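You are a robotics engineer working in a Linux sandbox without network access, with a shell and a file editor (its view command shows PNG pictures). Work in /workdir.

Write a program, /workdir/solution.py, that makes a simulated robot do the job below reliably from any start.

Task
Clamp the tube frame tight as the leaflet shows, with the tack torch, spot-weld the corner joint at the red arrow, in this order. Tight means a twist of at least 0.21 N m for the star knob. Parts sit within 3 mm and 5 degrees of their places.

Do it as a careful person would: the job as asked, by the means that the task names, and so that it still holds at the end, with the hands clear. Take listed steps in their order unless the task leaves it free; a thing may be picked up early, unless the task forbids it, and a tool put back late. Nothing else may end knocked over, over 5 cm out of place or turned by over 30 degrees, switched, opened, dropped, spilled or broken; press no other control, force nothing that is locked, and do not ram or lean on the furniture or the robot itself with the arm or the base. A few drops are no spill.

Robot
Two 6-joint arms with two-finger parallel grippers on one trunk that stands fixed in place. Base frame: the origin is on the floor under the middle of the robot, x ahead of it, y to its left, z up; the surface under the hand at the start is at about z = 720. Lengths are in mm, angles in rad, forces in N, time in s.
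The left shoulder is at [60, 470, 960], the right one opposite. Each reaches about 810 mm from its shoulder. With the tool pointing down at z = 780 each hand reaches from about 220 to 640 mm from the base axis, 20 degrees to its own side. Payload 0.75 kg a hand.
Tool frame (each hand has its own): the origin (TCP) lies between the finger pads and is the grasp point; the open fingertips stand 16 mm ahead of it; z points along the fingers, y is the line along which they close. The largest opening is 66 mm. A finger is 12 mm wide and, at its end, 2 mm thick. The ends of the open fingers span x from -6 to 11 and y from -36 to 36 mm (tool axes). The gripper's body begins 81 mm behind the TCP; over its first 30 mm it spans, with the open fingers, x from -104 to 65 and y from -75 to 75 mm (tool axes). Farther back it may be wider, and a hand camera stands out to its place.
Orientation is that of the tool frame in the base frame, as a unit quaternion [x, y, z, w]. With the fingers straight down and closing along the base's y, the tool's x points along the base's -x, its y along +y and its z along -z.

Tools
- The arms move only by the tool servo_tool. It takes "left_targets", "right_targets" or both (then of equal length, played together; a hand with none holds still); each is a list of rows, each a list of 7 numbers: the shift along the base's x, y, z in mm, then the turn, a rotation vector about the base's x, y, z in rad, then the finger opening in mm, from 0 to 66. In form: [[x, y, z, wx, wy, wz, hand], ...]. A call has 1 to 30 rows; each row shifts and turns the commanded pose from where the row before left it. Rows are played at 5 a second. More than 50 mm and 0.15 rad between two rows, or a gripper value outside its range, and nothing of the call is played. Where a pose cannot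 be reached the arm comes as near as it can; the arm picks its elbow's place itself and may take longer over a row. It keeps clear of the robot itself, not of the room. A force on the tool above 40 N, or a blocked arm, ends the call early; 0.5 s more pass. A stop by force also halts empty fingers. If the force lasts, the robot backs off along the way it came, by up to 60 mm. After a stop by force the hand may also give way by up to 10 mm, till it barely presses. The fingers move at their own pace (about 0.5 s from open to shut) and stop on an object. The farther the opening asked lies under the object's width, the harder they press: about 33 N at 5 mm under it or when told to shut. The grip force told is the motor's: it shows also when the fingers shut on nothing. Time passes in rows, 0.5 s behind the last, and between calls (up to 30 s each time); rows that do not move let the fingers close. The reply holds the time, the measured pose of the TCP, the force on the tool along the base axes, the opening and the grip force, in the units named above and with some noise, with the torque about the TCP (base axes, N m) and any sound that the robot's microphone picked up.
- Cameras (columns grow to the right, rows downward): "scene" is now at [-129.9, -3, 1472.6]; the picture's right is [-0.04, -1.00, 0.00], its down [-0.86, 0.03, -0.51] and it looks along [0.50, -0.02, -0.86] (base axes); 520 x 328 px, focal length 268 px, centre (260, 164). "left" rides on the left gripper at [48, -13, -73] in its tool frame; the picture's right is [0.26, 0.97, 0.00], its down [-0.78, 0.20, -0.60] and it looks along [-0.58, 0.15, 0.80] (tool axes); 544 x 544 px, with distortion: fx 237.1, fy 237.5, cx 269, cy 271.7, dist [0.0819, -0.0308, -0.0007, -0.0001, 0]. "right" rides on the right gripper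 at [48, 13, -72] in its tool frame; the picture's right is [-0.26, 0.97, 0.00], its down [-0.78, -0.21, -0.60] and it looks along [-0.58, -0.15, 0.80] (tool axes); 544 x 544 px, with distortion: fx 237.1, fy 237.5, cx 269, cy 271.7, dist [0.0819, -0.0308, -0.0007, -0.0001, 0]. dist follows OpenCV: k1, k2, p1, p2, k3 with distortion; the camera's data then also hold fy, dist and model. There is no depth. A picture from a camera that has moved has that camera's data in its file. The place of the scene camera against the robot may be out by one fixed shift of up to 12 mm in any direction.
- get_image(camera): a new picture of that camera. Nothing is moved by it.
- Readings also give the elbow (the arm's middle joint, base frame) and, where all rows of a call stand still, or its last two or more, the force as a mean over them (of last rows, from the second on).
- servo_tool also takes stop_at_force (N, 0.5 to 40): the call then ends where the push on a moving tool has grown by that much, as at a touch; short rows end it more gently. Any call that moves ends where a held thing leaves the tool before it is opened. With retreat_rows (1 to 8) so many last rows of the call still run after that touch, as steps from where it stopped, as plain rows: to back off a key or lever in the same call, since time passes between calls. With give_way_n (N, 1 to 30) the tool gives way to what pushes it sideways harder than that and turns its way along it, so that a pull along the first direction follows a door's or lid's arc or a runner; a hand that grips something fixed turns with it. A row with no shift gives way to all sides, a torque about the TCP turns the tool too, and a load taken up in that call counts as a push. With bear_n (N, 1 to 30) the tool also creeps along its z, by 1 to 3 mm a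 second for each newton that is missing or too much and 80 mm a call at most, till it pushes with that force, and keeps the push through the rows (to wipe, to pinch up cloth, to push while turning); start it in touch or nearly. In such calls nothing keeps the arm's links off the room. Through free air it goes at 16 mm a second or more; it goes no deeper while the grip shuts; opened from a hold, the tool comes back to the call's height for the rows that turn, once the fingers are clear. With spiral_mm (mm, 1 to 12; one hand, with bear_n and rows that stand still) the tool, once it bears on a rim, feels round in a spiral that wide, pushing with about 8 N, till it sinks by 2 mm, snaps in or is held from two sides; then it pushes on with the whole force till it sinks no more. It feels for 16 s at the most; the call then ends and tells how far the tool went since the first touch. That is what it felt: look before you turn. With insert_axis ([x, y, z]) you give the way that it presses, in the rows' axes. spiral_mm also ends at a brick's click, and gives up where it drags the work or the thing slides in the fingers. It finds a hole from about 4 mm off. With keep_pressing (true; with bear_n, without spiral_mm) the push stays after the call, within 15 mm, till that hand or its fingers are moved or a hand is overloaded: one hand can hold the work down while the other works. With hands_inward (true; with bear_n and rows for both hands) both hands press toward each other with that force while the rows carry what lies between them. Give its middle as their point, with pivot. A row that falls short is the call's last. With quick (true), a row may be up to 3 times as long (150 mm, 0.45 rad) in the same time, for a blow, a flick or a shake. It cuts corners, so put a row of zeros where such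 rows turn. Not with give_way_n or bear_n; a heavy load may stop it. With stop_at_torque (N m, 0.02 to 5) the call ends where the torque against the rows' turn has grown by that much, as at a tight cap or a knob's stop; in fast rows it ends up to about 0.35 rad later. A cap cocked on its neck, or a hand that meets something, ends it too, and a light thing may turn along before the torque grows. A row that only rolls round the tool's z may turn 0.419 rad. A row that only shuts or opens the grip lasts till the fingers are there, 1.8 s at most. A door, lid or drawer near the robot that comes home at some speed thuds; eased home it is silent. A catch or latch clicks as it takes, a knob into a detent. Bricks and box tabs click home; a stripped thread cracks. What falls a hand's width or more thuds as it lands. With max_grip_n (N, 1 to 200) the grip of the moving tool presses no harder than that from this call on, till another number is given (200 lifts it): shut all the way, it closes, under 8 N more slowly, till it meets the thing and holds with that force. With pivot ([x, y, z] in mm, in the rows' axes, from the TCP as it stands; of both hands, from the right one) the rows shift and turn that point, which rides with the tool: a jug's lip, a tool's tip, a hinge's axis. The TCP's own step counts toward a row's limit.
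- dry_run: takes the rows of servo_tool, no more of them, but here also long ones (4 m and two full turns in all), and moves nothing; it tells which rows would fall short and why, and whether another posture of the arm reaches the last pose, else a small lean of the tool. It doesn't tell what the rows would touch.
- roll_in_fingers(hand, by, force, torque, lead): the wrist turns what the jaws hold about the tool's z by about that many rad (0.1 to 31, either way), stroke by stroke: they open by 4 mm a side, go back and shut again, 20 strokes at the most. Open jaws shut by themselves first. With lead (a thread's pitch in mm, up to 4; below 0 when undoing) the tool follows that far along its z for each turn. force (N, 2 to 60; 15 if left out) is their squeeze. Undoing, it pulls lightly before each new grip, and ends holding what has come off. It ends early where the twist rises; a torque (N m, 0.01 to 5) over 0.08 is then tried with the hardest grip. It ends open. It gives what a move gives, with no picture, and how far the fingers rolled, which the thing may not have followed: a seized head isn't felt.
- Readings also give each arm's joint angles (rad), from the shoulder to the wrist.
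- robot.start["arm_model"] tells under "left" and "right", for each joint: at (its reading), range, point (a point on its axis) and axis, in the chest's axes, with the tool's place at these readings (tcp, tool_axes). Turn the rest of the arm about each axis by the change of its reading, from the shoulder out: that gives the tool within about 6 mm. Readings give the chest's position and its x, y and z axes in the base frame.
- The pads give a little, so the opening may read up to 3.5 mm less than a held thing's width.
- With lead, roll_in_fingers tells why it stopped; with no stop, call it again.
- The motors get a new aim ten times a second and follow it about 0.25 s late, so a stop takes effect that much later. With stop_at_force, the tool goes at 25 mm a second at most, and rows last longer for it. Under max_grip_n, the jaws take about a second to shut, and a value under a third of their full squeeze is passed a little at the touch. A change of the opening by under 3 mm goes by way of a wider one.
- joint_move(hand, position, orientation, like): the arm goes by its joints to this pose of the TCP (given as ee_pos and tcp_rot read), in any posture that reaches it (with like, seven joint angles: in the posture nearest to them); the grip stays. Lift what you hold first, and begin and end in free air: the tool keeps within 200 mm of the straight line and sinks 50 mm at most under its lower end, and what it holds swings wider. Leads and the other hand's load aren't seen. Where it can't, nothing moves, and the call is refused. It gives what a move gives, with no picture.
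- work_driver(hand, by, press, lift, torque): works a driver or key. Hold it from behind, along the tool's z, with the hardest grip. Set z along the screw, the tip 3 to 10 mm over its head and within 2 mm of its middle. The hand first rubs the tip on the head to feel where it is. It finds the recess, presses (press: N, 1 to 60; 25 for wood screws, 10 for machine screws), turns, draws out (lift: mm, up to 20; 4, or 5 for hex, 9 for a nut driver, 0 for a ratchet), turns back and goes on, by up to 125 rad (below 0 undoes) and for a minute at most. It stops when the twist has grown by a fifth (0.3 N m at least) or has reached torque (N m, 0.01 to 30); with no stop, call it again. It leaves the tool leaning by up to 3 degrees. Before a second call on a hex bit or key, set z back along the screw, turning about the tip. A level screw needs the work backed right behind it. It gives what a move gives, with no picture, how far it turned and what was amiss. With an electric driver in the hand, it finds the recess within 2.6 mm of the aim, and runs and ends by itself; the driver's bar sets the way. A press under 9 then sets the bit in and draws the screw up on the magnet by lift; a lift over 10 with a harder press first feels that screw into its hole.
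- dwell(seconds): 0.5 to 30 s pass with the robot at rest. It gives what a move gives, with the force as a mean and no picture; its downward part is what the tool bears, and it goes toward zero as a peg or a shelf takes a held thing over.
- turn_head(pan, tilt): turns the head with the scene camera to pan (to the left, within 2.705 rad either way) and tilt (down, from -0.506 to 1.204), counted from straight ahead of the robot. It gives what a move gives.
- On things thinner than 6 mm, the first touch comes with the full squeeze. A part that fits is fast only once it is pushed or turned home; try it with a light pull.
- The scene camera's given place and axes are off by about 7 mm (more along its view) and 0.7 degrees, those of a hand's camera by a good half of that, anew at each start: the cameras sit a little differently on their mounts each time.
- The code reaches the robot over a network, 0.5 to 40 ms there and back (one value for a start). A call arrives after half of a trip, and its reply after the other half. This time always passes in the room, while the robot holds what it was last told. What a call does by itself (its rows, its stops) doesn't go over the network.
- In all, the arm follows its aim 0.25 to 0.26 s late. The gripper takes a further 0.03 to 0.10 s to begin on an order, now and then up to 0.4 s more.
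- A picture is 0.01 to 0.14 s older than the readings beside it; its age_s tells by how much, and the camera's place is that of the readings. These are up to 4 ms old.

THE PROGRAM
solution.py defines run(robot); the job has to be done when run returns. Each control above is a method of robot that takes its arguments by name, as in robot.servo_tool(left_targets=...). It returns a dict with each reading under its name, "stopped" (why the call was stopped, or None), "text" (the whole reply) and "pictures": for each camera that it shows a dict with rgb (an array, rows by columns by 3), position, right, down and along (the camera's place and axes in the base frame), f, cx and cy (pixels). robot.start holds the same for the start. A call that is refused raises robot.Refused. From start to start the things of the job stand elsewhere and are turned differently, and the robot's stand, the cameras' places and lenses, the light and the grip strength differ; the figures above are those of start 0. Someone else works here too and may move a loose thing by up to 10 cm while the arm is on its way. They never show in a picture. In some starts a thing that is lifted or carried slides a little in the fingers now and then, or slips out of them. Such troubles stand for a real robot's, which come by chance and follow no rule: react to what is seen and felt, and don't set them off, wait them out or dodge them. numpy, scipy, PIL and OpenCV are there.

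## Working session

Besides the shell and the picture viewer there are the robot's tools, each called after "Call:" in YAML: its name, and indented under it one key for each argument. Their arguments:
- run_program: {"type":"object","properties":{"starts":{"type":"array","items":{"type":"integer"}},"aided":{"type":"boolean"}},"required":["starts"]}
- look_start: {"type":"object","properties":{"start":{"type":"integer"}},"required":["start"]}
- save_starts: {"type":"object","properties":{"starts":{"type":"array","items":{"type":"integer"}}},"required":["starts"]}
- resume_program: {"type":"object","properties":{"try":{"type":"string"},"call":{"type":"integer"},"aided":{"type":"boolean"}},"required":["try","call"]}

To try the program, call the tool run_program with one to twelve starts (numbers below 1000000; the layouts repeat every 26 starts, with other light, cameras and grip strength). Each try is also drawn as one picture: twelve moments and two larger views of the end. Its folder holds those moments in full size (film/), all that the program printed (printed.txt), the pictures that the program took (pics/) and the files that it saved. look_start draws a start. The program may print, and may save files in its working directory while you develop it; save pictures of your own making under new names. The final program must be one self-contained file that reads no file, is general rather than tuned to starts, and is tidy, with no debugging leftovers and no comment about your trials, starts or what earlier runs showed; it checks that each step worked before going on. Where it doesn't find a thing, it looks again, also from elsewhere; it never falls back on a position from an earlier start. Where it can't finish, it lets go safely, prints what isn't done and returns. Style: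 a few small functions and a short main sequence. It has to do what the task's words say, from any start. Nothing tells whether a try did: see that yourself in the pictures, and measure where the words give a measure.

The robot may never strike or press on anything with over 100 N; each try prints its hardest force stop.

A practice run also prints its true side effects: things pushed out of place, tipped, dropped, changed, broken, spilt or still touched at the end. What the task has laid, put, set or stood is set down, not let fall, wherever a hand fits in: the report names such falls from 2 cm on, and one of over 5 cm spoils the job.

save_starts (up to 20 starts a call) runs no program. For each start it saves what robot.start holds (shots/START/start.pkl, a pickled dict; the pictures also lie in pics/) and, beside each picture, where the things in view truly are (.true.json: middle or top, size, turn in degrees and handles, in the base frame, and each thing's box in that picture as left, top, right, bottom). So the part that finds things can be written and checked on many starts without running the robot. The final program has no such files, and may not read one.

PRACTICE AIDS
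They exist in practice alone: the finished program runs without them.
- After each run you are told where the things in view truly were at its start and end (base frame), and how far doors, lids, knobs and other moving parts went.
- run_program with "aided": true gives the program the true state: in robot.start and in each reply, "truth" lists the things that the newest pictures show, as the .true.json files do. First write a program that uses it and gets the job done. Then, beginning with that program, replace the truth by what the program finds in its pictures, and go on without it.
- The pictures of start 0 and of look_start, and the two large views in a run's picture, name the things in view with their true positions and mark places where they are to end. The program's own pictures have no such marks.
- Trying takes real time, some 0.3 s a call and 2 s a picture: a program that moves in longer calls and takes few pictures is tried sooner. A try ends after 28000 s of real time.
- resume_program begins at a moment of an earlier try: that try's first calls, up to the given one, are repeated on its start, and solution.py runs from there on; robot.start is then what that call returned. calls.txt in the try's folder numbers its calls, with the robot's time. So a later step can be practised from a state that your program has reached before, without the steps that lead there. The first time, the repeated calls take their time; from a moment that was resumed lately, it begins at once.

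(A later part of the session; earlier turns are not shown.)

```bash
cd /workdir && cat src/c_parts.py src/d_arm.py
```

```text
# ---------------------------------------------------------------- parts

SIZES = {"long tube": (320, 20, 20), "cross tube": (159, 20, 20), "short tube": (79, 20, 20),
         "clamp bar": (320, 25, 10), "star knob": (32, 32, 20)}
COUNTS = {"long tube": 2, "cross tube": 4, "short tube": 6, "clamp bar": 1, "star knob": 2}


class Part:
    """A part as a box about its middle, with x along its length."""

    def __init__(self, kind, pose):
        self.kind, self.pose, self.half = kind, pose, np.array(SIZES[kind]) / 2
        self.score, self.placed = 0.0, False
        self.points = box_points(self.half, 8)
        if kind == "star knob":
            self.points = self.points[norm(self.points[:, :2], axis=1) < 17.5]

    @property
    def box(self):
        return self.pose, self.half * ([0.9, 0.9, 1] if self.kind == "star knob" else 1)

    def ends(self, pose=None):
        """The middles of both ends' lower edges."""
        return apply(self.pose if pose is None else pose, self.half * [[-1, 0, -1], [1, 0, -1]])


def box_points(half, spacing):
    """Points on the faces of a box."""
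    points = grid(*(np.linspace(-h, h, int(2 * h / spacing) + 2) for h in half))
    return points[(abs(points) >= np.array(half) - 1e-6).any(1)]


def distance_to(box, points):
    """Signed distances of points from a box."""
    out = abs(apply(inv(box[0]), points)) - box[1]
    return norm(np.maximum(out, 0), axis=-1) + np.minimum(out.max(-1), 0)


def paint_of(pic, kind):
    """A picture in which parts of this kind are bright."""
    return pic.rgb[..., 0] - pic.rgb[..., 1] + 40 if kind == "clamp bar" else pic.rgb.min(2)


def box_edges(part, eye):
    """Edge samples of the top face and of the foot of the side turned to the eye (in the part's frame),
    the edge that each belongs to, and for each edge how many pixels it may seem to lie off."""
    a, b, c = part.half
    edges = outline(rectangle(-a, a, -b, b, c), 3.0, 2.5)
    group = np.round(np.arctan2(edges[:, 2, 1], edges[:, 2, 0]) / (np.pi / 2)).astype(int) % 4
    turned = np.array([eye[0] - a, eye[1] - b, -eye[0] - a, -eye[1] - b])
    side = (group % 2 == 1) & (turned[group] > 6)
    foot = edges[side] - [[0, 0, 2 * c], [0, 0, 0], [0, 0, 1]]
    blur = np.r_[np.where(turned > -2, 1.0, 0.2), 1.0]
    return np.concatenate([edges, foot]), np.r_[group, np.full(len(foot), 4)], blur


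def fit_box(pic, part, sigma, reaches, boxes=()):
    """Moves a part, within sigma along and about its own axes, onto its edges in the picture.
    Gives the share of its visible edges that were found: that of its sides or of its ends, if less."""
    start, x, field = part.pose, np.zeros(11), -paint_of(pic, part.kind)
    view = inv(pic.pose) @ start
    edges, group, blur = box_edges(part, inv(view)[:3, 3])
    clear = ~behind(pic.pose[:3, 3], apply(start, edges[:, 0]), boxes)
    blur = blur * min(pic.focal[0] / norm(view[:3, 3]) + 0.2, 1.5)
    for reach in reaches:
        at, normal = edge_pixels(pic, view @ twist(x[:6]), edges)
        found, height = find_steps(field, at, normal, reach)
        shown = clear & pic.shows(at + 2 * normal) & pic.shows(at - 2 * normal)
        use = shown & (height > 7)
        if use.sum() < 12:
            return 0.0
        weight = np.sqrt(np.minimum(height[use] / 40, 1))

        def errors(x):
            off = pic.pixels(apply(view @ twist(x[:6]), edges[use, 0])) - found[use]
            return ((off * normal[use]).sum(1) - x[6:][group[use]]) * weight

        x, _ = solve(errors, x, np.r_[sigma, blur], max(reach / 5, 0.4))
    good = np.zeros(len(edges), bool)
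    good[use] = abs(errors(x)) < 0.9 * weight
    end = abs(edges[:, 2, 0]) > 0.5
    part.pose = start @ twist(x[:6])
    part.info = (int((shown & ~end).sum()), int((good & ~end).sum()), int((shown & end).sum()), int((good & end).sum()), x[6:].round(1))  #DBG
    return min((good & which).sum() / (shown & which).sum() if (shown & which).sum() > 3 else 0.6 for which in (end, ~end))


def on_bench(points):
    """Which points lie on the bench, in front of the leaflet and the welder."""
    x, y = points[..., 0], points[..., 1]
    return (x > -205) & (x < np.where(y > 30, 265, 335)) & (abs(y) < 620)


def guess_bars(pic, kinds, height):
    """Tubes or the bar as patches of the right length suggest them, resting at that height."""
    paint, top = paint_of(pic, kinds[0]), height + SIZES[kinds[0]][2]
    ground = pic.on_plane(grid(*map(np.arange, paint.shape))[:, ::-1], top).reshape(*paint.shape, 3)
    bench = on_bench(ground) & (pic.hidden == 0)
    if bench.sum() < 500:
        return
    dark, bright = np.percentile(paint[bench], [40, 99.7])
    for level in (0.3, 0.45, 0.6, 0.75, 0.88):
        for patch in blobs((pic.hidden == 0) & (paint > dark + level * max(bright - dark, 40)), 25):
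            points = ground[patch[:, 1], patch[:, 0], :2].astype(np.float32)
            centre, size, angle = cv2.minAreaRect(points)
            for kind in kinds:
                if on_bench(np.array(centre)) and -18 < max(size) - SIZES[kind][0] < 30 and 8 < min(size) < 50:
                    yield Part(kind, flat(*centre, top - SIZES[kind][2] / 2, (angle + 90 * (size[0] < size[1])) * DEG))


def overlap(a, b):
    return distance_to(a.box, apply(b.pose, box_points(b.half * [1, 0, 0], 8))).min() < 3


def find_bars(pic, known=(), height=TABLE):
    """The tubes and the bar that the picture shows besides the known parts."""
    found, sigma = [], np.array([12, 12, 0.01, 1e-5, 1e-5, 0.1])
    for kinds in (["long tube", "cross tube", "short tube"], ["clamp bar"]):
        for part in guess_bars(pic, kinds, height):
            scale = pic.focal[0] / norm(part.pose[:3, 3] - pic.pose[:3, 3])
            part.score = fit_box(pic, part, sigma, (max(10 * scale, 3), max(4 * scale, 2), 1.5))
            found.append(part)
    parts = []
    for part in sorted(found, key=lambda part: -part.score - part.half[0] / 1000):
        if part.score > 0.45 and not any(overlap(part, other) for other in (*known, *parts)):
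            parts.append(part)
    return parts


# ---------------------------------------------------------------- arms

UPPER_ARM, BEND, FOREARM, HAND = 305.85, 0.196, 300.0, 199.8
REACH, OPEN = 598.0, 66.0
FRICTION = np.array([2.0, 19, 5.5, 2.0, 3.5, 2.5]) / 1000
SAG = np.array([0, -28, -5, 0, 0, 0]) / 1000
CALIBRATION_PRIOR = np.array([15] * 3 + [0.02] * 3 + [0.04] * 6 + [4] * 3 + [0.007] * 3)
FINGERTIP = shift(2, 0, 16)
FINGER = np.array([(16, -4, 8, 0, 2), (-35, -27, 30, 3, 23), (-55, -27, 30, 5, 25), (-70, -22, 22, 7, 27)])
HAND_BODY = np.concatenate([box_points(half, spacing) + centre for centre, half, spacing in (
    ((0, 0, -86), (23, 76, 14), 12), ((53, 0, -81), (11, 22, 11), 8),
    ((-86, 0, -116), (27, 23, 22), 12), ((0, 0, -165), (38, 38, 60), 25))])
FINGER_POINTS = np.array([(x, y, z) for z, x0, x1, y0, y1 in np.array(
    [np.interp(np.arange(-16, 71, 5), -FINGER[:, 0], column) for column in FINGER.T]).T
    for x in np.linspace(x0, x1, int((x1 - x0) / 7) + 2) for y in (y0, y1)])


def finger(side, width):
    """Points on one finger, in the tool's frame."""
    return (FINGER_POINTS + [0, width / 2, 0]) * [1, side, 1]


def hand_points(width):
    return np.concatenate([finger(-1, width), finger(1, width), HAND_BODY])


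def wrist_of(pose):
    return pose[:3, 3] - HAND * pose[:3, 2]


def line(start, goal, pace):
    """Poses from after one pose straight up to another, `pace` mm apart at most."""
    way, spin = goal[:3, 3] - start[:3, 3], untwist(inv(start) @ goal)[3:]
    count = int(max(norm(way), 200 * norm(spin)) / pace) + 1
    return [shift(*u * way) @ start @ twist([0, 0, 0, *u * spin]) for u in np.arange(1, count + 1) / count]


class Arm:
    """One arm. Its joints stick within a band about their aim, which every move makes up for;
    its true pose differs from the read one by a model that is fitted to views of the jig."""

    def __init__(self, robot, side):
        self.robot, self.side, self.sign = robot, side, -1 if side == "left" else 1
        self.shoulder = np.add(robot.start["arm_model"][side]["point"][1], robot.start["chest position"])
        self.base = self.fitted_base = self.rough_base = np.eye(4)
        self.offsets, self.views = np.zeros(6), []
        self.mount = self.read_mount = self.nominal_mount()
        self.grip, self.load, self.hold, self.parked = OPEN, None, None, False
        self.note(robot.start)
        self.anchor()

    def nominal_mount(self):
        right, along = np.array([-0.2564 * self.sign, 0.9666, 0]), np.array([-0.5769, -0.153 * self.sign, 0.8024])
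        return frame((48.3, 13 * self.sign, -71.8), right, np.cross(along, right), along)

    def forward(self, q):
        """The tool's pose in the robot's frame as these joint readings tell it."""
        s = self.sign
        return (shift(*self.shoulder) @ rz(s * q[0]) @ ry(q[1] + BEND) @ shift(z=UPPER_ARM) @ ry(q[2] - BEND)
                @ shift(z=FOREARM) @ rz(s * q[3]) @ ry(q[4]) @ rz(s * q[5]) @ shift(z=HAND))

    def backward(self, pose):
        w = wrist_of(pose) - self.shoulder
        fold = np.arccos(np.clip((w @ w - UPPER_ARM ** 2 - FOREARM ** 2) / (2 * UPPER_ARM * FOREARM), -1, 0.98))
        lean = np.arctan2(norm(w[:2]), w[2]) - np.arctan2(FOREARM * np.sin(fold), UPPER_ARM + FOREARM * np.cos(fold))
        heading = np.arctan2(w[1], w[0])
        m = ry(-lean - fold) @ rz(-heading) @ pose
        return np.array([self.sign * heading, lean - BEND, fold + BEND, self.sign * np.arctan2(m[1, 2], m[0, 2]),
                         np.arccos(np.clip(m[2, 2], -1, 1)), self.sign * np.arctan2(m[2, 1], -m[2, 0])])

    def pose_at(self, q):
        return self.base @ self.forward(q + self.offsets)

    def joints_for(self, pose):
        return self.backward(inv(self.base) @ pose) - self.offsets

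    @property
    def pose(self):
        return self.pose_at(self.q)

    @property
    def root(self):
        return apply(self.base, self.shoulder)

    def spare_reach(self, pose):
        """By how many mm the arm could reach farther than this pose; below 0 if it cannot take it."""
        distance = norm(wrist_of(pose) - self.root)
        if not 200 < distance < REACH + 4:
            return -1.0
        q = self.joints_for(pose)
        if abs(q[3]) > 1.5 or not 0.25 < q[4] < 2.1 or abs(q[5]) > 2.92:
            return -1.0
        return min(REACH - distance, REACH - norm(wrist_of(self.forward(q)) - self.shoulder))

    def rest_pose(self):
        return self.base @ shift(*self.shoulder + [300, -60 * self.sign, -20]) @ DOWN

    def view_of(self, spot, ahead, aside, height, yaw, lean):
        """A pose near a spot, counted along the way from the shoulder to it, and drawn back into reach."""
        heading = flat(*spot, 0, np.arctan2(*(spot - self.root[:2])[::-1]))
        poses = [heading @ shift(ahead - back, aside, height) @ ry(-lean * DEG) @ rz(yaw * DEG) @ DOWN
                 for back in range(0, 400, 10)]
        return next((pose for pose in poses if self.spare_reach(pose) > 12), self.rest_pose())

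    def way_over(self, start, goal, height):
        """Rows of joint values: straight up to that height, over by the joints, and straight down."""
        up, down = (shift(z=max(height - pose[2, 3], 0)) @ pose for pose in (start, goal))
        a, b = self.joints_for(up), self.joints_for(down)
        count = int(max(norm(up[:3, 3] - down[:3, 3]) / 36, abs(b - a).max() / 0.13)) + 2
        shares = np.linspace(0, 1, count + 1)[1:]
        over = [a + (b - a) * (u + u * u * (3 - 2 * u)) / 2 for u in shares]
        rise, sink = ([self.joints_for(pose) for pose in line(*ends, 18)] for ends in ((start, up), (down, goal)))
        return rise + over + sink

    def note(self, reply):
        self.reply, self.width = reply, reply[self.side + "_grip_width"]
        read = shift(*reply[self.side + "_ee_pos"])
        read[:3, :3] = Rotation.from_quat(reply[self.side + "_tcp_rot"]).as_matrix()
        self.q = self.backward(read)
        self.twist = float(np.dot(reply[self.side + "_ft_torque"], read[:3, 2]))
        self.place_load()

    def place_load(self):
        if self.load:
            self.load.pose = self.pose @ self.hold

    def anchor(self, aim=None):
        """Starts afresh from where the arm is; the robot's own aim is known only if it is given."""
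        self.aim = self.forward(self.q) if aim is None else aim
        self.target, self.farthest, self.way, self.bias = self.q, self.q, np.zeros(6), SAG

    def rows_to(self, q):
        aim = self.forward(q + self.bias + FRICTION * self.way)
        step = np.r_[aim[:3, 3] - self.aim[:3, 3], untwist(aim @ inv(self.aim))[3:]]
        count = int(max(norm(step[:3]) / 48, norm(step[3:]) / 0.145)) + 1
        self.aim, self.target = aim, q
        return [[*step / count, self.grip]] * count

    def send(self, rows, **options):
        """Plays rows. Gives True unless they were cut short."""
        for first in range(0, len(rows), 30):
            targets = [[float(v) for v in row] for row in rows[first:first + 30]]
            self.note(self.robot.servo_tool(**{self.side + "_targets": targets}, **options))
            cut = self.reply["stopped"] or "out of reach" in self.reply["text"]
            if cut:
                log("cut short", self.side, self.reply["stopped"], self.reply["text"].split("\n")[0])  #DBG
                self.anchor()
            if self.load and self.width < 2 * self.load.half[1] - 9:
                part, self.load = self.load, None
                raise Again(f"the {part.kind} slipped out")
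            if cut:
                return False
        return True

    def play(self, joints, free=True, **options):
        """Goes through rows of joint values. In free air, what is left of the error is learnt."""
        rows, self.parked = [], False
        for q in joints:
            turned = np.where(abs(q - self.farthest) > 0.0012, np.sign(q - self.farthest), self.way)
            self.farthest = np.where(turned * (q - self.farthest) > 0, q, self.farthest)
            shoulder_turned, self.way = turned[1] != self.way[1], turned
            if shoulder_turned:
                rows += self.rows_to(self.target)
            rows += self.rows_to(q)
        done = self.send(rows + [[0] * 6 + [self.grip]] * free, **options)
        if done and free:
            self.bias = SAG + np.clip(self.bias + 0.8 * (self.target - self.q) - SAG, -0.06, 0.06)
        return done

    def go(self, *goals, pace=12.0, **options):
        """Moves in straight lines through world poses at `pace` mm a row."""
        poses = [self.pose_at(self.target)]
        for goal in goals:
            poses += line(poses[-1], goal, pace)
        return self.play([self.joints_for(pose) for pose in poses[1:]], **options)

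    def settle(self, goal, tolerance=1.2):
        for _ in range(4):
            if not self.go(goal) or norm(self.pose[:3, 3] - goal[:3, 3]) < tolerance:
                return

    def set_grip(self, width, rows=4, **options):
        self.grip = float(np.clip(width, 0, OPEN))
        return self.send([[0] * 6 + [self.grip]] * rows, **options)

    def wait(self, seconds):
        self.note(self.robot.dwell(seconds=seconds))

    def jump(self, pose):
        """Moves by the robot's own planner, after which its aim is known."""
        aim = self.forward(self.joints_for(pose) + SAG)
        self.note(self.robot.joint_move(hand=self.side, position=aim[:3, 3].tolist(),
                                        orientation=Rotation.from_matrix(aim[:3, :3]).as_quat().tolist()))
        self.anchor(aim)
        self.parked = True

    def picture(self):
        pic = Picture(self.robot.get_image(camera=self.side)["pictures"][self.side])
        self.q = self.backward(pic.read @ inv(self.read_mount))
        pic.pose = self.pose @ self.mount
        for side in (-1, 1):
            points = apply(inv(self.mount), finger(side, self.width + 0.7))
            for near in (points[:len(points) // 2], points[len(points) // 3:]):
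                hull = cv2.convexHull(pic.pixels(near[near[:, 2] > 5]).round().astype(np.int32))
                cv2.fillConvexPoly(pic.hidden, hull, 1.0)
        pic.hidden = cv2.dilate(pic.hidden, np.ones((3, 3)))
        return pic

    def calibrate(self, pic, spread):
        """Adds a view of the jig, and fits base, joint offsets and camera mount to all views."""
        def errors(y):
            x = y * CALIBRATION_PRIOR
            self.base, self.offsets = twist(x[:6]) @ self.rough_base, x[6:12]
            self.mount = self.read_mount @ twist(x[12:])
            return np.concatenate([weight @ untwist(inv(pose) @ self.pose_at(q) @ self.mount)
                                   for q, pose, weight in self.views] + [y])

        noise = spread + np.diag([0.5] * 3 + [0.0018] * 3) ** 2
        self.views.append((self.q, pic.pose, np.linalg.cholesky(inv(noise)).T))
        errors(least_squares(errors, np.zeros(18), loss="soft_l1", f_scale=2.0).x)
        self.fitted_base = self.base
```

```bash
cd /workdir && cat src/e_plan.py src/f_cell.py src/g_fit.py src/z_main.py
```

```text
# ---------------------------------------------------------------- planning

def span(x0, x1, y0, y1, z0, z1):
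    """The box between these bounds."""
    return shift((x0 + x1) / 2, (y0 + y1) / 2, (z0 + z1) / 2), np.array([x1 - x0, y1 - y0, z1 - z0]) / 2


STUD_TOP = 40.0
STUDS = [span(-4, 4, y - 4, y + 4, 0, STUD_TOP) for y in (-100, 100)]
GROUND = [span(-195, 530, -615, 615, -60, TABLE - 5), span(-135, 135, -190, 190, TABLE, 0),
          span(-113.5, 113.5, -173.5, 173.5, TABLE, 3)]
SURROUNDINGS = [span(272, 500, 50, 490, TABLE, 400), span(335, 600, -620, -290, TABLE, 400),
                span(520, 700, -900, 900, TABLE, 900), span(148, 210, 32, 104, TABLE, 30), span(173, 197, 58, 82, 30, 40)]
STAND = [span(-13, 131, -452, -388, TABLE, -5), *(span(x - 6, x + 6, -448, -392, TABLE, 88) for x in (10, 110))]
TORCH = [span(-25, 168, -437, -403, 64, 110), span(-72, -25, -427, -413, 80, 99),
         (shift(-81, -420, 54) @ ry(-57 * DEG), np.array([38, 9, 9]))]
GRIP_DEPTH = {"clamp bar": 8.0, "star knob": 12.0}
FINGER_GAP, HOVER, STROKE, REGRASP_COST = 4.0, 28.0, np.pi / 3, 7.0


def clearance(points, boxes):
    """The least distance between the points and the boxes."""
    low, high = points.min(0), points.max(0)
    near = [box for box in boxes
            if (abs(box[0][:3, 3] - (low + high) / 2) < (high - low) / 2 + abs(box[0][:3, :3]) @ box[1] + 30).all()]
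    return min([30.0] + [distance_to(box, points).min() for box in near])


def grasps(part):
    """Ways to hold a part by its top: (cost, the tool's pose in the part's frame). The hand leans along it."""
    length, _, top = part.half
    offsets = {160: (0, 25, 50, 70, 90, 110), 79.5: (0, 20, 40, 55), 39.5: (0, 12, 24), 16: (0,)}[length]
    for offset in sorted({*offsets, *(-o for o in offsets)}):
        for lean in (-36, -28, -20, -10, 0, 12, 24, 33, 40, 47):
            depth = GRIP_DEPTH.get(part.kind, 11.0) - 6 * abs(np.sin(lean * DEG))
            cost = (offset / 45) ** 2 * (1 + length / 160) + ((lean + 5) / 24) ** 2
            yield cost, shift(offset, 0, top - depth) @ ry(-lean * DEG) @ DOWN @ inv(FINGERTIP)


def equal_poses(part, pose):
    """The poses that the part's symmetry makes the same."""
    count = 24 if part.kind == "star knob" else 2
    return [(0.0, pose @ rz(2 * np.pi * k / count)) for k in range(count)]


def skewed_poses(part, pose):
    """Also poses a little off, into which the shutting fingers turn the part."""
    poses = equal_poses(part, pose)
    if part.kind == "star knob":
        return poses
    yaws = (0, -15, 15, -30, 30) if part.half[0] < 100 else (0,)
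    return [(cost + (roll / 6) ** 2 + (yaw / 9) ** 2, p @ rz(yaw * DEG) @ rx(roll * DEG))
            for cost, p in poses for roll in (0, -9, 9, -18, 18) for yaw in yaws]


def opening_for(part, grasp):
    """The opening with which the fingers pass a part, from the tool's pose in the part's frame."""
    if part.kind == "star knob":
        return 2 * (part.half[1] + FINGER_GAP)
    along, _, up = abs(grasp[:3, 1])
    return 2 * (part.half[1] + FINGER_GAP) + 45 * along + 22 * up


class Stop:
    """How a hand takes or leaves a part: the tool's pose there and the shift by which it comes and goes."""

    def __init__(self, cost, tool, away, opening):
        self.cost, self.tool, self.away, self.opening = cost, tool, away, opening


def best_stop(arm, part, grasp, poses, at, boxes, sweep=(0,)):
    """The best stop for this grasp at one of the poses of a part that lies `at`; None if there is none.
    `sweep` gives the turns about the vertical that the hand must be able to make there."""
    best = Stop(np.inf, None, None, None)
    for cost, pose in sorted(poses, key=lambda item: item[0]):
        tool = pose @ grasp
        if cost > best.cost or norm(wrist_of(tool) - arm.root) > REACH:
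            continue
        tools = [pose @ rz(angle) @ grasp for angle in sweep]
        spare = min(arm.spare_reach(shift(z=z) @ t) for t in tools for z in (0, HOVER))
        cost += 6 * np.exp(-spare / 8) + 0.15 * abs(arm.joints_for(tool)[5])
        if spare < 0 or cost > best.cost:
            continue
        opening = opening_for(part, inv(at) @ tool)
        hand = hand_points(opening)
        room = min(clearance(apply(t, hand), boxes) for t in tools)
        load = apply(at, part.points[part.points[:, 2] > 9]) if part.kind == "star knob" else np.zeros((0, 3))
        for extra, away in enumerate((np.array([0, 0, HOVER]), -2 * HOVER * tool[:3, 2] * [1, 1, 0.35])):
            swept = np.concatenate([np.r_[apply(tool, hand), load] + u * away for u in (0.4, 0.7, 1.0, 1.6)])
            free = min(room, clearance(swept, boxes)) if room > 0 else -1
            total = cost + extra + 12 * np.exp(-free / 2.5)
            if free > 0 and total < best.cost and arm.spare_reach(shift(*away) @ tool) >= 0:
                best = Stop(total, tool, away, opening)
            if free >= min(room, 8):
                break
    return best if best.cost < np.inf else None


class Leg:
    """One carry: an arm takes the part with a grasp and leaves it at a pose."""

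    def __init__(self, arm, grasp, take, leave, cost):
        self.arm, self.grasp, self.take, self.leave, self.cost = arm, grasp, take, leave, cost


def plan_leg(arms, part, goal, rests, boxes):
    """The first carry on the cheapest way to the goal: straight there, or to one of the rests,
    where the part can be taken anew. Gives it and whether it ends at the goal."""
    sweep = (0, -STROKE / 2, STROKE / 2) if part.kind == "star knob" else (0,)
    ways = []
    for arm, (cost, grasp) in itertools.product(arms, grasps(part)):
        take = best_stop(arm, part, grasp, skewed_poses(part, part.pose), part.pose, boxes)
        leave = best_stop(arm, part, grasp, equal_poses(part, goal), goal, boxes, sweep)
        ways.append((arm, grasp, cost, take, leave))
    plans = [(Leg(arm, grasp, take, leave, 2 * cost + take.cost + leave.cost), True)
             for arm, grasp, cost, take, leave in ways if take and leave]
    for rest in rests if not plans or min(leg.cost for leg, _ in plans) > REGRASP_COST else ():
        first, second = [], []
        for arm, grasp, cost, take, leave in ways:
            stop = best_stop(arm, part, grasp, equal_poses(part, rest), rest, boxes) if take or leave else None
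            if stop and take:
                first.append(Leg(arm, grasp, take, stop, cost + take.cost + stop.cost))
            if stop and leave:
                second.append(2 * cost + stop.cost + leave.cost)
        if first and second:
            leg = min(first, key=lambda leg: leg.cost)
            leg.cost += min(second) + REGRASP_COST
            plans.append((leg, False))
    if not plans:
        raise Failed(f"no arm can bring the {part.kind} to its place")
    return min(plans, key=lambda plan: plan[0].cost)


# ---------------------------------------------------------------- the work cell

SCENE_ERROR = np.array([10, 10, 10, 0.012, 0.012, 0.012])
UNCALIBRATED = np.array([15, 15, 15, 0.06, 0.06, 0.06])
CALIBRATED = np.array([1.5, 1.5, 1.5, 0.005, 0.005, 0.005])
JIG_VIEWS = ((-170, 0, 200, 0, 0), (-110, 70, 110, -25, -10), (-110, -70, 110, 25, -10), (-60, 0, 80, 0, 20),
             (-40, -50, 90, 70, 15), (0, 0, 120, 130, 25), (20, 0, 90, 160, 25), (-130, 0, 75, 0, 0),
             (-40, 50, 90, -70, 15), (0, 0, 120, -130, 25))


class Cell:
    """The bench as the robot knows it."""

    def __init__(self, robot):
        self.robot, self.parts = robot, []
        self.arms = self.left, self.right = [Arm(robot, side) for side in ("left", "right")]
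        self.fixed, self.torch, self.base = [], TORCH, np.eye(4)

    def obstacles(self, without=None):
        return self.fixed + self.torch + [part.box for part in self.parts if part is not without]

    def covers(self, without=None):
        """What can hide other things from a camera."""
        return STUDS + [part.box for part in self.parts if part is not without]

    def scene_picture(self):
        pic = Picture(self.robot.get_image(camera="scene")["pictures"]["scene"])
        pic.pose = self.base @ pic.read
        return pic

    def find_jig(self):
        for arm in self.arms:
            arm.jump(arm.rest_pose())
        self.base = shift(z=TABLE - BENCH_HEIGHT)
        for pan, tilt in ((None, None), (0, 1.0), (0.3, 0.9), (-0.3, 0.9)):
            if pan is not None:
                self.robot.turn_head(pan=pan, tilt=tilt)
            pic = self.scene_picture()
            if match_blocks(pic, SCENE_ERROR) and track_jig(pic, SCENE_ERROR, reaches=(3, 2, 1.5)) is not None:
                break
        else:
            raise Failed("the jig is not to be seen")
        self.base = pic.pose @ inv(pic.read)
        for arm in self.arms:
            arm.base = arm.fitted_base = arm.rough_base = self.base
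        trunk = [span(-300, 195, -620, 620, 0, 835), span(-60, 165, 365, 575, 0, 1000), span(-60, 165, -575, -365, 0, 1000)]
        self.fixed = GROUND + STUDS + SURROUNDINGS + STAND + [(self.base @ pose, half) for pose, half in trunk]

    def calibrate(self, arm):
        self.make_room(arm)
        for view in JIG_VIEWS:
            self.travel(arm, arm.view_of((0, 0), *view))
            pic = arm.picture()
            if arm.views or match_blocks(pic, UNCALIBRATED):
                spread = track_jig(pic, UNCALIBRATED)
                log("calib", arm.side, getattr(pic, "info", None), (pic.pose - arm.pose @ arm.mount)[:3, 3])  #DBG
                if spread is not None:
                    arm.calibrate(pic, spread)
        log("calibrated", arm.offsets * 1000, untwist(inv(arm.read_mount) @ arm.mount) * [1, 1, 1, 1000, 1000, 1000])  #DBG
        if len(arm.views) < 6:
            raise Failed(f"the {arm.side} camera does not see the jig well enough")

    def look(self, arm):
        """A picture from the hand. Where it shows the jig, it corrects the arm's pose."""
        base, arm.base = arm.base, arm.fitted_base
        pic = arm.picture()
        if track_jig(pic, CALIBRATED, self.covers(), (6, 3, 1.5)) is None:
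            pic.pose = base @ inv(arm.base) @ pic.pose
        arm.base = pic.pose @ inv(arm.pose @ arm.mount) @ arm.base
        arm.place_load()
        self.robot.note(kind="look", side=arm.side, cam=pic.pose, tool=arm.pose, width=arm.width, mount=arm.mount, parts=[(p.kind, p.pose) for p in self.parts], load=self.parts.index(arm.load) if arm.load in self.parts else None, info=getattr(pic, "info", None))  #DBG
        return pic

    def travel(self, arm, goal, grip=None):
        """Moves to a pose over whatever is in the way, no higher than needed."""
        boxes, points = self.obstacles(arm.load), hand_points(max(arm.width, grip or 0))[::2]
        if arm.load:
            points = np.r_[points, apply(arm.hold, arm.load.points)]
        start, ways = arm.pose_at(arm.target), []
        wanted = min(18, *(clearance(apply(pose, points), boxes) - 2 for pose in (start, goal)))
        for height in np.arange(min(start[2, 3], goal[2, 3]), 300, 15):
            joints = arm.way_over(start, goal, height)
            ways.append((min(clearance(apply(arm.pose_at(q), points), boxes) for q in joints), -height, joints))
            if ways[-1][0] >= wanted:
                break
        room, height, joints = max(ways, key=lambda way: (way[0] // 2, way[1])) if ways[-1][0] < wanted else ways[-1]
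        if room < wanted: log("tight travel", room, wanted, height)  #DBG
        arm.grip = arm.grip if grip is None else grip
        if not arm.play(joints):
            raise Again("the arm was stopped on its way")

    def park(self, arm):
        if not arm.parked:
            arm.base = arm.fitted_base
            self.travel(arm, arm.rest_pose(), OPEN)
            arm.jump(arm.rest_pose())

    def make_room(self, arm):
        self.park(self.right if arm is self.left else self.left)

    def survey(self):
        """Finds the loose tubes and the bar anew."""
        for arm in self.arms:
            self.park(arm)
        kept = [part for part in self.parts if part.placed or part.kind == "star knob"]
        found = find_bars(self.scene_picture(), kept)
        self.parts = kept
        for part in sorted(found, key=lambda part: -part.score):
            if self.missing(part.kind):
                self.parts.append(part)
        log("survey", [(p.kind, p.pose[:2, 3], round(yaw_of(p.pose) / DEG), round(float(p.score), 2)) for p in found])  #DBG

    def missing(self, kind):
        return COUNTS[kind] - sum(part.kind == kind for part in self.parts)

    def refind(self, arm, part, doubt):
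        """Measures a lying part, which may be `doubt` mm off, from the hand."""
        pic, before = self.look(arm), part.pose
        scale = pic.focal[0] / norm(part.pose[:3, 3] - pic.pose[:3, 3])
        sigma = np.array([doubt, doubt, 0.01, 1e-5, 1e-5, doubt / 100])
        score = fit_box(pic, part, sigma, (doubt * scale, doubt * scale / 2.5, 2), self.covers(part))
        log("refind", part.kind, round(float(score), 2), getattr(part, "info", None), untwist(inv(before) @ part.pose) * [1, 1, 1, 57, 57, 57], self.robot.truth(part))  #DBG
        if score < 0.5:
            part.pose = before
            raise Again(f"the {part.kind} is not where it was")
        return part.pose @ inv(before)

    def watch(self, arm):
        """Measures how the held part sits in the fingers."""
        pic, part = self.look(arm), arm.load
        before = part.pose
        for sigma, reaches in (([3, 1, 1, 0.002, 0.02, 0.01], (7, 3, 1.5)), ([10, 1, 3, 0.002, 0.15, 0.01], (30, 14, 6, 3, 1.5))):
            score = fit_box(pic, part, np.array(sigma), reaches, self.covers(part))
            log("watch", round(float(score), 2), getattr(part, "info", None), getattr(pic, "info", None), untwist(inv(before) @ part.pose) * [1, 1, 1, 57, 57, 57], self.robot.truth(part))  #DBG
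            if score >= 0.5:
                arm.hold = inv(arm.pose) @ part.pose
                return
            part.pose = before

    def take(self, leg, part):
        """Picks a part up, after checking from close by that it still lies there."""
        arm, stop = leg.arm, leg.take
        self.make_room(arm)
        self.travel(arm, shift(*1.8 * stop.away) @ stop.tool, stop.opening)
        tool = self.refind(arm, part, 10) @ stop.tool
        arm.go(shift(*0.55 * stop.away) @ tool)
        tool = self.refind(arm, part, 4) @ tool
        arm.settle(shift(*0.45 * stop.away) @ tool, 1.5)
        arm.settle(tool, 1.5)
        lying = inv(arm.pose) @ part.pose
        arm.set_grip(0, 1)
        log("gripped", arm.width, untwist(inv(tool) @ arm.pose)[:3], arm.reply[arm.side + "_gripper_force"])  #DBG
        if abs(arm.width - 2 * part.half[1] + 2) > 4.5:
            arm.set_grip(stop.opening, 1)
            arm.go(shift(*stop.away) @ tool)
            raise Again(f"the fingers missed the {part.kind}")
        arm.load, arm.hold = part, inv(leg.grasp)
        arm.hold[[0, 2], 3] = lying[[0, 2], 3]
        arm.go(shift(*stop.away) @ tool, pace=8)
        self.watch(arm)

    def steer(self, arm, pose, tolerance):
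        """Brings the held part to a pose by sight, till both its ends are within the tolerances."""
        for attempt in range(8):
            arm.go(pose @ inv(arm.hold))
            self.watch(arm)
            error = (arm.load.ends() - arm.load.ends(pose)) @ pose[:3, :3]
            log("steer", error.ravel())  #DBG
            if (abs(error) < np.array(tolerance) * (1 + attempt / 8)).all():
                return

    def release(self, arm, stop):
        part, arm.load = arm.load, None
        arm.set_grip(stop.opening, 1)
        arm.go(shift(*stop.away) @ arm.pose, pace=8)
        return part

    def set_down(self, leg):
        """Lays the held part on a rest."""
        arm, pose = leg.arm, leg.leave.tool @ inv(leg.grasp)
        self.travel(arm, shift(*leg.leave.away) @ pose @ inv(arm.hold))
        self.steer(arm, shift(z=6) @ pose, (3, 1.5, 2.5))
        arm.go(shift(z=-2) @ pose @ inv(arm.hold), pace=4, free=False)
        part = self.release(arm, leg.leave)
        part.pose = pose
        self.refind(arm, part, 6)

    def bring(self, kind, goal, fit):
        """Brings a part of this kind to its goal, where `fit` puts it in."""
        for _ in range(10):
            try:
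                part, leg, last = self.choose(kind, goal)
                log("LEG", kind, goal[:2, 3], leg.arm.side, "s", (leg.grasp @ FINGERTIP)[0, 3].round(), "lean", (np.arcsin(leg.grasp[0, 2]) / DEG).round(), "cost", np.array([leg.cost, leg.take.cost, leg.leave.cost]), last)  #DBG
                self.take(leg, part)
                if not last:
                    self.set_down(leg)
                    continue
                fit(self, leg)
                part.pose, part.placed = goal, True
                return part
            except Again as trouble:
                print(f"Looking again: {trouble}.")
                log("AGAIN", trouble)  #DBG
                self.survey()
        raise Failed(f"a {kind} could not be put in its place")

    def choose(self, kind, goal):
        loose = [part for part in self.parts if part.kind == kind and not part.placed]
        if not loose:
            raise Again(f"a {kind} is missing")
        part = min(loose, key=lambda part: norm(part.pose[:2, 3] - goal[:2, 3]) - 20 * part.pose[2, 3])
        rests = [flat(-90, y, 20 + part.half[2], np.pi / 2) for y in (-50, 0, 50)] if any(p.placed for p in self.parts) else []
        for arm in self.arms:
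            arm.base = arm.fitted_base
        return part, *plan_leg(self.arms, part, goal, rests, self.obstacles(part))


# ---------------------------------------------------------------- fitting the tubes

def tipped(seat, part, end, along, height, slope):
    """The part's pose with one end that far along and above its seat, and the other end `slope` mm higher."""
    corner = shift(end * part.half[0], 0, -part.half[2])
    return seat @ shift(end * along, 0, height) @ corner @ ry(end * slope / (2 * part.half[0])) @ inv(corner)


def seated(part, seat):
    error = (part.ends() - part.ends(seat)) @ seat[:3, :3]
    log("seated?", error.ravel())  #DBG
    return (abs(error) < (4, 2.2, 3)).all()


def insert_tube(cell, leg):
    """Dips one end between the neighbours, slides it up to one of them, and lowers the other end."""
    arm, seat = leg.arm, leg.leave.tool @ inv(leg.grasp)
    tube = arm.load
    rim = BLOCK_TOP if tube.kind == "long tube" else 20.0
    end = max((-1, 1), key=lambda end: arm.spare_reach(tipped(seat, tube, end, 0, rim, 8) @ leg.grasp))

    def pose(*where):
        return tipped(seat, tube, end, *where)

    cell.travel(arm, pose(-4, rim + 20, 8) @ inv(arm.hold))
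    cell.watch(arm)
    for _ in range(4):
        cell.steer(arm, pose(-4, rim + 5, 8), (1.6, 1.2, 2.0))
        steps = ((-4, rim - 6, 8), (3, rim - 6.5, 8), (2, rim - 9, 0), (0, -4, 0))
        arm.go(*(pose(*step) @ inv(arm.hold) for step in steps), pace=3, free=False)
        cell.watch(arm)
        if seated(tube, seat):
            break
        arm.go(pose(-4, rim + 15, 8) @ inv(arm.hold), pace=6)
    else:
        raise Failed("the tube does not go in")
    cell.release(arm, leg.leave)
    tube.pose = seat
    cell.refind(arm, tube, 4)


# ---------------------------------------------------------------- the job

TUBE_SEATS = ([("long tube", flat(x, 0, 10, np.pi / 2)) for x in (-90, 90)]
              + [("cross tube", flat(0, y, 10)) for y in (-150, -50, 50, 150)]
              + [("short tube", flat(x, y, 10, np.pi / 2)) for y in (100, 0, -100) for x in (35, -35)])


def job(cell):
    cell.find_jig()
    cell.survey()
    for arm in cell.arms:
        cell.calibrate(arm)
    for kind, seat in TUBE_SEATS:
        cell.bring(kind, seat, insert_tube)
        cell.robot.checkpoint(cell)  #DBG
    for arm in cell.arms:
        cell.park(arm)


def run(robot):
    import sys; sys.path.insert(0, "/workdir"); import dbg; return dbg.run(robot, globals())  #DBG
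    job(Cell(robot))
```

```bash
cd /workdir && cat dbg.py build.py ld.py show.py tmp/t4.py tmp/t7.py tmp/t8.py; rm -f tmp/views_006*.pkl; ls runs runs/011*; df -h . | tail -1
```

```text
import pickle, time, traceback, os, json
import numpy as np
class Logged:
    """dev wrapper: logs calls and replies without pixels"""
    def __init__(s, robot):
        s._r=robot; s.log=[]; s.start=robot.start; s.Refused=robot.Refused; s.n=0; s.extra=[]; s.t=robot.start.get('t',0); s.tr=robot.start.get('truth'); s.J=None; s.g=None
    def __getattr__(s,name):
        f=getattr(s._r,name)
        def call(**kw):
            rep=f(**kw); s.n+=1; s.t=rep.get('t',s.t)
            if name=='get_image': s.tr=rep.get('truth')
            s.log.append((s.n,name,kw,{k:v for k,v in rep.items() if k!='pictures'}))
            for l in rep['text'].split('\n'):
                if any(w in l for w in ('sound','heard','click','thud','crack')): s.g['log']('SOUND',l)
            return rep
        return call
    def stamp(s): return f'[{s.n} {s.t:.0f}s]'
    def note(s,**kw): s.extra.append((s.n,kw))
    def things(s):
        t=s.tr
        if not t: return []
        if isinstance(t,dict): t=t.get('things') or sum((v if isinstance(v,list) else v.get('things',[]) for v in t.values()),[])
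        return t
    def truth(s,part):
        if not s.tr: return ''
        b=s.g['CELL'].base; o=np.linalg.inv(b)[:3,3]
        J=np.array([round((o[0]-15)/50)*50+15,round((o[1]-40)/50)*50+40,732])
        c=[t for t in s.things() if t['name']==part.kind]
        if not c: return 'T?'
        t=min(c,key=lambda t:np.linalg.norm(np.array(t['centre'])-J-part.pose[:3,3]))
        yaw=np.degrees(np.arctan2(part.pose[1,0],part.pose[0,0]))
        return f"T-err {part.pose[:3,3]-(np.array(t['centre'])-J)} yaw {(yaw-t['yaw']+90)%180-90:.1f} tilt {t.get('tilt')}/{np.degrees(np.arccos(min(part.pose[2,2],1))):.1f}"
    def checkpoint(s,cell):
        r=cell.robot
        cell.robot=None
        for a in cell.arms: a.robot=None
        st=dict(cell={k:v for k,v in cell.__dict__.items() if k not in('arms','left','right','parts')},
                parts=[dict(p.__dict__) for p in cell.parts],
                arms=[{k:(v if k!='load' else (cell.parts.index(v) if v in cell.parts else None)) for k,v in a.__dict__.items() if k!='reply'} for a in cell.arms])
        cell.robot=r
        for a in cell.arms: a.robot=r
        pickle.dump(st,open(f'state_{s.n}.pkl','wb')); s.g['log']('CHECKPOINT',s.n,'t',s.t); s.dump()
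    def dump(s): pickle.dump((s.log,s.extra),open('log.pkl','wb'))
def restore(g,robot,f):
    st=pickle.load(open(f,'rb'))
    cell=g['Cell'].__new__(g['Cell']); cell.__dict__.update(st['cell']); cell.robot=robot; cell.parts=[]
    for d in st['parts']:
        p=g['Part'](d['kind'],d['pose']); p.__dict__.update(d); cell.parts.append(p)
    cell.arms=[]
    for d in st['arms']:
        a=g['Arm'].__new__(g['Arm']); a.__dict__.update(d); a.robot=robot; a.load=None if d['load'] is None else cell.parts[d['load']]; a.reply=robot.start; cell.arms.append(a)
    cell.left,cell.right=cell.arms
    return cell
def run(robot,g):
    robot=Logged(robot); robot.g=g; g['LOG']=open('dbg.txt','w'); t0=time.time()
    try:
        if robot.start.get('t',0)>0 and 'RESUME' in g:
            g['CELL']=cell=restore(g,robot,g['RESUME']); g['resumed'](cell)
        else:
            g['CELL']=cell=g['Cell'](robot); g['job'](cell)
    except BaseException:
        traceback.print_exc(file=g['LOG']); print(traceback.format_exc()[-400:])
    finally:
        robot.dump(); print('real',round(time.time()-t0),'s'); g['LOG'].close()
import sys,glob,re
final='--final' in sys.argv
extra=[a for a in sys.argv[1:] if not a.startswith('--')]
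src=''.join(open(f).read() for f in sorted(glob.glob('/workdir/src/*.py')))
if final: src=''.join(l for l in src.splitlines(True) if '#DBG' not in l)
open('/workdir/lib.py','w').write(src)
for e in extra: src+='\n\n'+open(e).read()
compile(src,'solution.py','exec')
open('/workdir/solution.py','w').write(src)
print(len(src.splitlines()),'lines')
import sys,json,pickle,glob,os; sys.path.insert(0,'/workdir')
from lib import *
np.set_printoptions(precision=2,suppress=True,linewidth=200)
_c={}
def picfile(run,n):
    if run not in _c:
        log,_=pickle.load(open(run+'/log.pkl','rb'))
        fs=sorted((f for f in glob.glob(run+'/pics/*.png') if not os.path.basename(f).startswith('000')),key=lambda f:int(os.path.basename(f).split('_')[0]))
        ns=[l[0] for l in log if l[1]=='get_image']
        _c[run]=dict(zip(ns,fs[len(fs)-len(ns):]))
    return _c[run][n][:-4]
def load(run,n,cam=None):
    f=picfile(run,n)
    d=json.load(open(f+'.json')); d['rgb']=cv2.imread(f+'.png')[...,::-1]
    return Picture(d)
def save(f,im): cv2.imwrite('/workdir/tmp/'+f,np.ascontiguousarray(np.clip(im,0,255).astype(np.uint8)[...,::-1]))
def ortho(pic,pose,x0,x1,y0,y1,res,gamma=1.0,step=10):
    """image of the plane z=0 of pose; x to the right, y up; grid"""
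    X,Y=np.meshgrid(np.arange(x0,x1,res),np.arange(y1,y0,-res))
    uv=pic.project(apply(pose,np.stack([X,Y,0*X],-1).reshape(-1,3))).reshape(*X.shape,2).astype(np.float32)
    im=cv2.remap(pic.rgb,uv,None,cv2.INTER_CUBIC); im=(255*(np.clip(im,0,255)/255)**gamma).astype(np.uint8)
    ov=im.copy()
    for x in range(int(np.ceil(x0/step))*step,int(x1),step):
        u=int(round((x-x0)/res)); cv2.line(ov,(u,0),(u,im.shape[0]),(0,255,0) if x%50 else (255,0,255),1)
    for y in range(int(np.ceil(y0/step))*step,int(y1),step):
        v=int(round((y1-y)/res)); cv2.line(ov,(0,v),(im.shape[1],v),(0,255,0) if y%50 else (255,0,255),1)
    im=cv2.addWeighted(im,.75,ov,.25,0)
    for x in range(int(np.ceil(x0/50))*50,int(x1),50): cv2.putText(im,str(x),(int((x-x0)/res),12),0,.4,(255,255,0),1)
    for y in range(int(np.ceil(y0/50))*50,int(y1),50): cv2.putText(im,str(y),(0,int((y1-y)/res)),0,.4,(255,255,0),1)
    return im
def tile(ims,cols):
    H=max(i.shape[0] for i in ims);W=max(i.shape[1] for i in ims); rows=(len(ims)+cols-1)//cols
    M=np.zeros((rows*H,cols*W,3),np.uint8)
    for k,i in enumerate(ims): M[k//cols*H:k//cols*H+i.shape[0],k%cols*W:k%cols*W+i.shape[1]]=np.clip(i,0,255)
    return M
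"""show.py run n1 n2 ... : hand pictures with the model (as it was before the fit) drawn in"""
import sys; sys.path.insert(0,'/workdir')
from ld import *
def looks(run):
    log,ex=pickle.load(open(run+'/log.pkl','rb')); return log,{n:e for n,e in ex if e['kind']=='look'}
def hidden(pic,e):
    for side in (-1, 1):
        points = apply(inv(e['mount']), finger(side, e['width']+.7))
        for near in (points[:len(points) // 2], points[len(points) // 3:]):
            cv2.fillConvexPoly(pic.hidden, cv2.convexHull(pic.pixels(near[near[:, 2] > 5]).round().astype(np.int32)), 1.0)
    pic.hidden = cv2.dilate(pic.hidden, np.ones((3, 3)))
def getpic(run,n,L):
    p=load(run,n)
    if n in L: p.pose=L[n]['cam']; hidden(p,L[n])
    return p
def draw(p,parts,k=1.,mask=True,gamma=.8):
    im=(255*(cv2.resize(p.rgb,None,fx=k,fy=k,interpolation=cv2.INTER_CUBIC).clip(0,255)/255)**gamma).astype(np.uint8)
    for kind,pose in parts:
        pt=Part(kind,pose); a,b,c=pt.half
        if kind=='star knob': e=np.array([(r*np.cos(t),r*np.sin(t),c) for t in np.arange(0,6.28,.2) for r in (4,16)])
        else: e=box_edges(pt,apply(inv(pose),p.pose[:3,3]))[0][:,0]
        X=apply(inv(p.pose)@pose,e); X=X[X[:,2]>10]
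        for u,v in (p.pixels(X)+.5)*k-.5:
            if 0<=u<im.shape[1]-1 and 0<=v<im.shape[0]-1: im[int(round(v)),int(round(u))]=(255,0,255) if kind!='clamp bar' else (0,255,0)
    if mask:
        cs,_=cv2.findContours(cv2.resize(p.hidden,None,fx=k,fy=k,interpolation=0).astype(np.uint8),cv2.RETR_LIST,cv2.CHAIN_APPROX_NONE); cv2.drawContours(im,cs,-1,(0,120,0),1)
    return im[::-1,::-1].copy()
if __name__=='__main__':
    a=sys.argv[1:]; k=1.;cols=3
    if a[0].startswith('-'): k,cols=map(float,a.pop(0)[1:].split(',')); cols=int(cols)
    run=glob.glob(f'/workdir/runs/{int(a[0]):03d}_start{a[0].split(":")[1]}' if ':' in a[0] and 0 else (f'/workdir/runs/{int(a[0].split(":")[0]):03d}_start'+(a[0].split(':')[1] if ':' in a[0] else '*')))[0]
    log,L=looks(run); ims=[]
    for n in map(int,a[1:]):
        p=getpic(run,n,L); im=draw(p,L[n]['parts'] if n in L else [],k)
        if p.rgb.shape[0]!=p.rgb.shape[1]: im=im[::-1,::-1].copy()
        cv2.putText(im,str(n),(4,16),0,.6,(255,255,0),2); ims.append(im)
    save('a.png',tile(ims,cols))
import sys,time; sys.path.insert(0,'/workdir')
from ld import *
def truth(i):
    th=json.load(open(f'/workdir/shots/{i%26}/pics/000_scene.true.json'))['things']
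    t=[t for t in th if t['name']=='tack torch'][0]['centre']; J=np.array([round((t[0]-32.5-15)/50)*50+15,t[1]+420,732])
    return J,[Part(k['name'],flat(*(np.array(k['centre'])-J),k['yaw']*DEG)) for k in th if k['name'] in SIZES]
def compare(found,tr,verbose=False):
    errs=[];miss=[];used=set()
    for t in tr:
        if t.kind=='star knob': continue
        c=[f for f in found if f.kind==t.kind and norm(f.pose[:3,3]-t.pose[:3,3])<20]
        if c:
            used.add(id(c[0])); errs.append(np.r_[(c[0].pose-t.pose)[:2,3],wrap(yaw_of(c[0].pose)-yaw_of(t.pose),np.pi)/DEG,c[0].score])
        else: miss.append((t.kind,t.pose[:2,3]))
    return np.array(errs),miss,[(f.kind,f.pose[:2,3],round(f.score,2)) for f in found if id(f) not in used]
def scene(pic):
    pic.pose=shift(z=-732)@pic.read; sg=np.array([10,10,10,.012,.012,.012])
    match_blocks(pic,sg); track_jig(pic,sg,reaches=(3,2,1.5)); return pic
if __name__=='__main__':
  for i in range(-1,26):
    pic=scene(Picture(pickle.load(open(f'/workdir/shots/{i}/start.pkl','rb'))['pictures']['scene']) if i>=0 else load('/workdir/runs/010_start0',3))
    t0=time.time(); f=find_bars(pic); e,m,x=compare(f,truth(max(i,0))[1])
    print(i,round(time.time()-t0,2),len(e),'maxerr',abs(e).max(0)[:3],'minscore',e[:,3].min().round(2),'miss',m,'extra',x)
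import sys,time; sys.path.insert(0,'/workdir'); sys.path.insert(0,'/workdir/tmp')
from ld import *
from t4 import truth
class R: pass
SL=[("long tube",-90,0,90),("long tube",90,0,90)]+[("cross tube",0,y,0) for y in(-150,-50,50,150)]+[("short tube",x,y,90) for y in(100,0,-100) for x in(35,-35)]
def desc(leg):
    tip=(leg.grasp@FINGERTIP); return f"{leg.arm.side[0]} s={tip[0,3]:.0f} lean={np.arcsin(leg.grasp[0,2])/DEG:.0f} c={leg.cost:.1f}({leg.take.cost:.1f},{leg.leave.cost:.1f})"
for i in map(int,sys.argv[1:]):
    r=R(); r.start=pickle.load(open(f'/workdir/shots/{i}/start.pkl','rb'))
    J,parts=truth(i); base=shift(*-J); arms=[Arm(r,s,base) for s in('left','right')]
    plat=(base@shift(0,0,600),np.array([195,610,235.]))
    out=[];t0=time.time()
    for kind,x,y,yaw,z in [(*s,10) for s in SL]+[("clamp bar",0,0,90,25),("star knob",0,100,0,50),("star knob",0,-100,0,50)]:
        c=[p for p in parts if p.kind==kind and p.slot is None]
        if not c: continue
        part=min(c,key=lambda p:norm(p.pose[:2,3]-[x,y])); goal=flat(x,y,z,yaw*DEG)
        boxes=GROUND+STUDS+SURROUNDINGS+STAND+TORCH+[plat]+[p.box for p in parts if p is not part]
        rests=[flat(-90,yy,20+part.half[2],np.pi/2) for yy in((-50,0,50) if part.half[0]>50 else(-50,50))] if (x,y)!=(-90,0) else []
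        s=''
        try:
            for k in range(3):
                leg,fin=plan_leg(arms,part,goal,rests,boxes); s+=' > '+desc(leg); part.pose=leg.leave.tool@inv(leg.grasp)
                if fin: break
            if leg.cost>12 or k>0 and 'c=' in s and max(float(t.split('(')[0]) for t in s.split('c=')[1:])>20: out.append(f'   {kind} {x},{y}{s}')
        except Failed as e: out.append(f'   FAIL {kind} {x},{y} at {part.pose[:2,3]} {yaw_of(part.pose)/DEG:.0f}')
        part.pose=goal; part.slot=1
    print(i,J,round(time.time()-t0),'s'); print('\n'.join(out))
import sys; sys.path.insert(0,'/workdir')
from show import *
run='/workdir/runs/011_start0'
log,L=looks(run); T={l[0]:l[3].get('truth') for l in log if l[1]=='get_image'}
J=np.array([465,-60,732])
for ns in ((64,66,68,70,73,75,77,79),(97,100,102,104)):
    e=L[ns[0]]; kind,pose=e['parts'][e['load']]; hold=inv(e['tool'])@pose
    for k,n in enumerate(ns):
        e=L[n]; p=getpic(run,n,L); part=Part(kind,e['tool']@hold); b=part.pose
        sg=[1,1,.3,.002,.003,.01] if k==0 else [3,.03,2,.001,.03,.0007]
        sc=fit_box(p,part,np.array(sg),(7,3,1.5))
        if k==0: hold=inv(e['tool'])@part.pose
        t=min((t for t in T[n] if t['name']==kind),key=lambda t:norm(np.array(t['centre'])-J-part.pose[:3,3]))
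        print(n,round(sc,2),part.info,untwist(inv(b)@part.pose)*[1,1,1,57,57,57],'T',part.pose[:3,3]-(np.array(t['centre'])-J),t['tilt'],np.degrees(np.arccos(part.pose[2,2])).round(1),np.array(t['foot_top_z'])-732,part.ends()[:,2])
runs:
003_start16
004_start0
005_start0
006_start0
006_start26
007_start0
008_start0
009_start0
010_start0
011_start0

runs/011_start0:
calls.txt
dbg.txt
film
film.png
log.pkl
pics
printed.txt
solution.py
state_82.pkl
/dev/vda        252G  1.8G   80G   3% /
```

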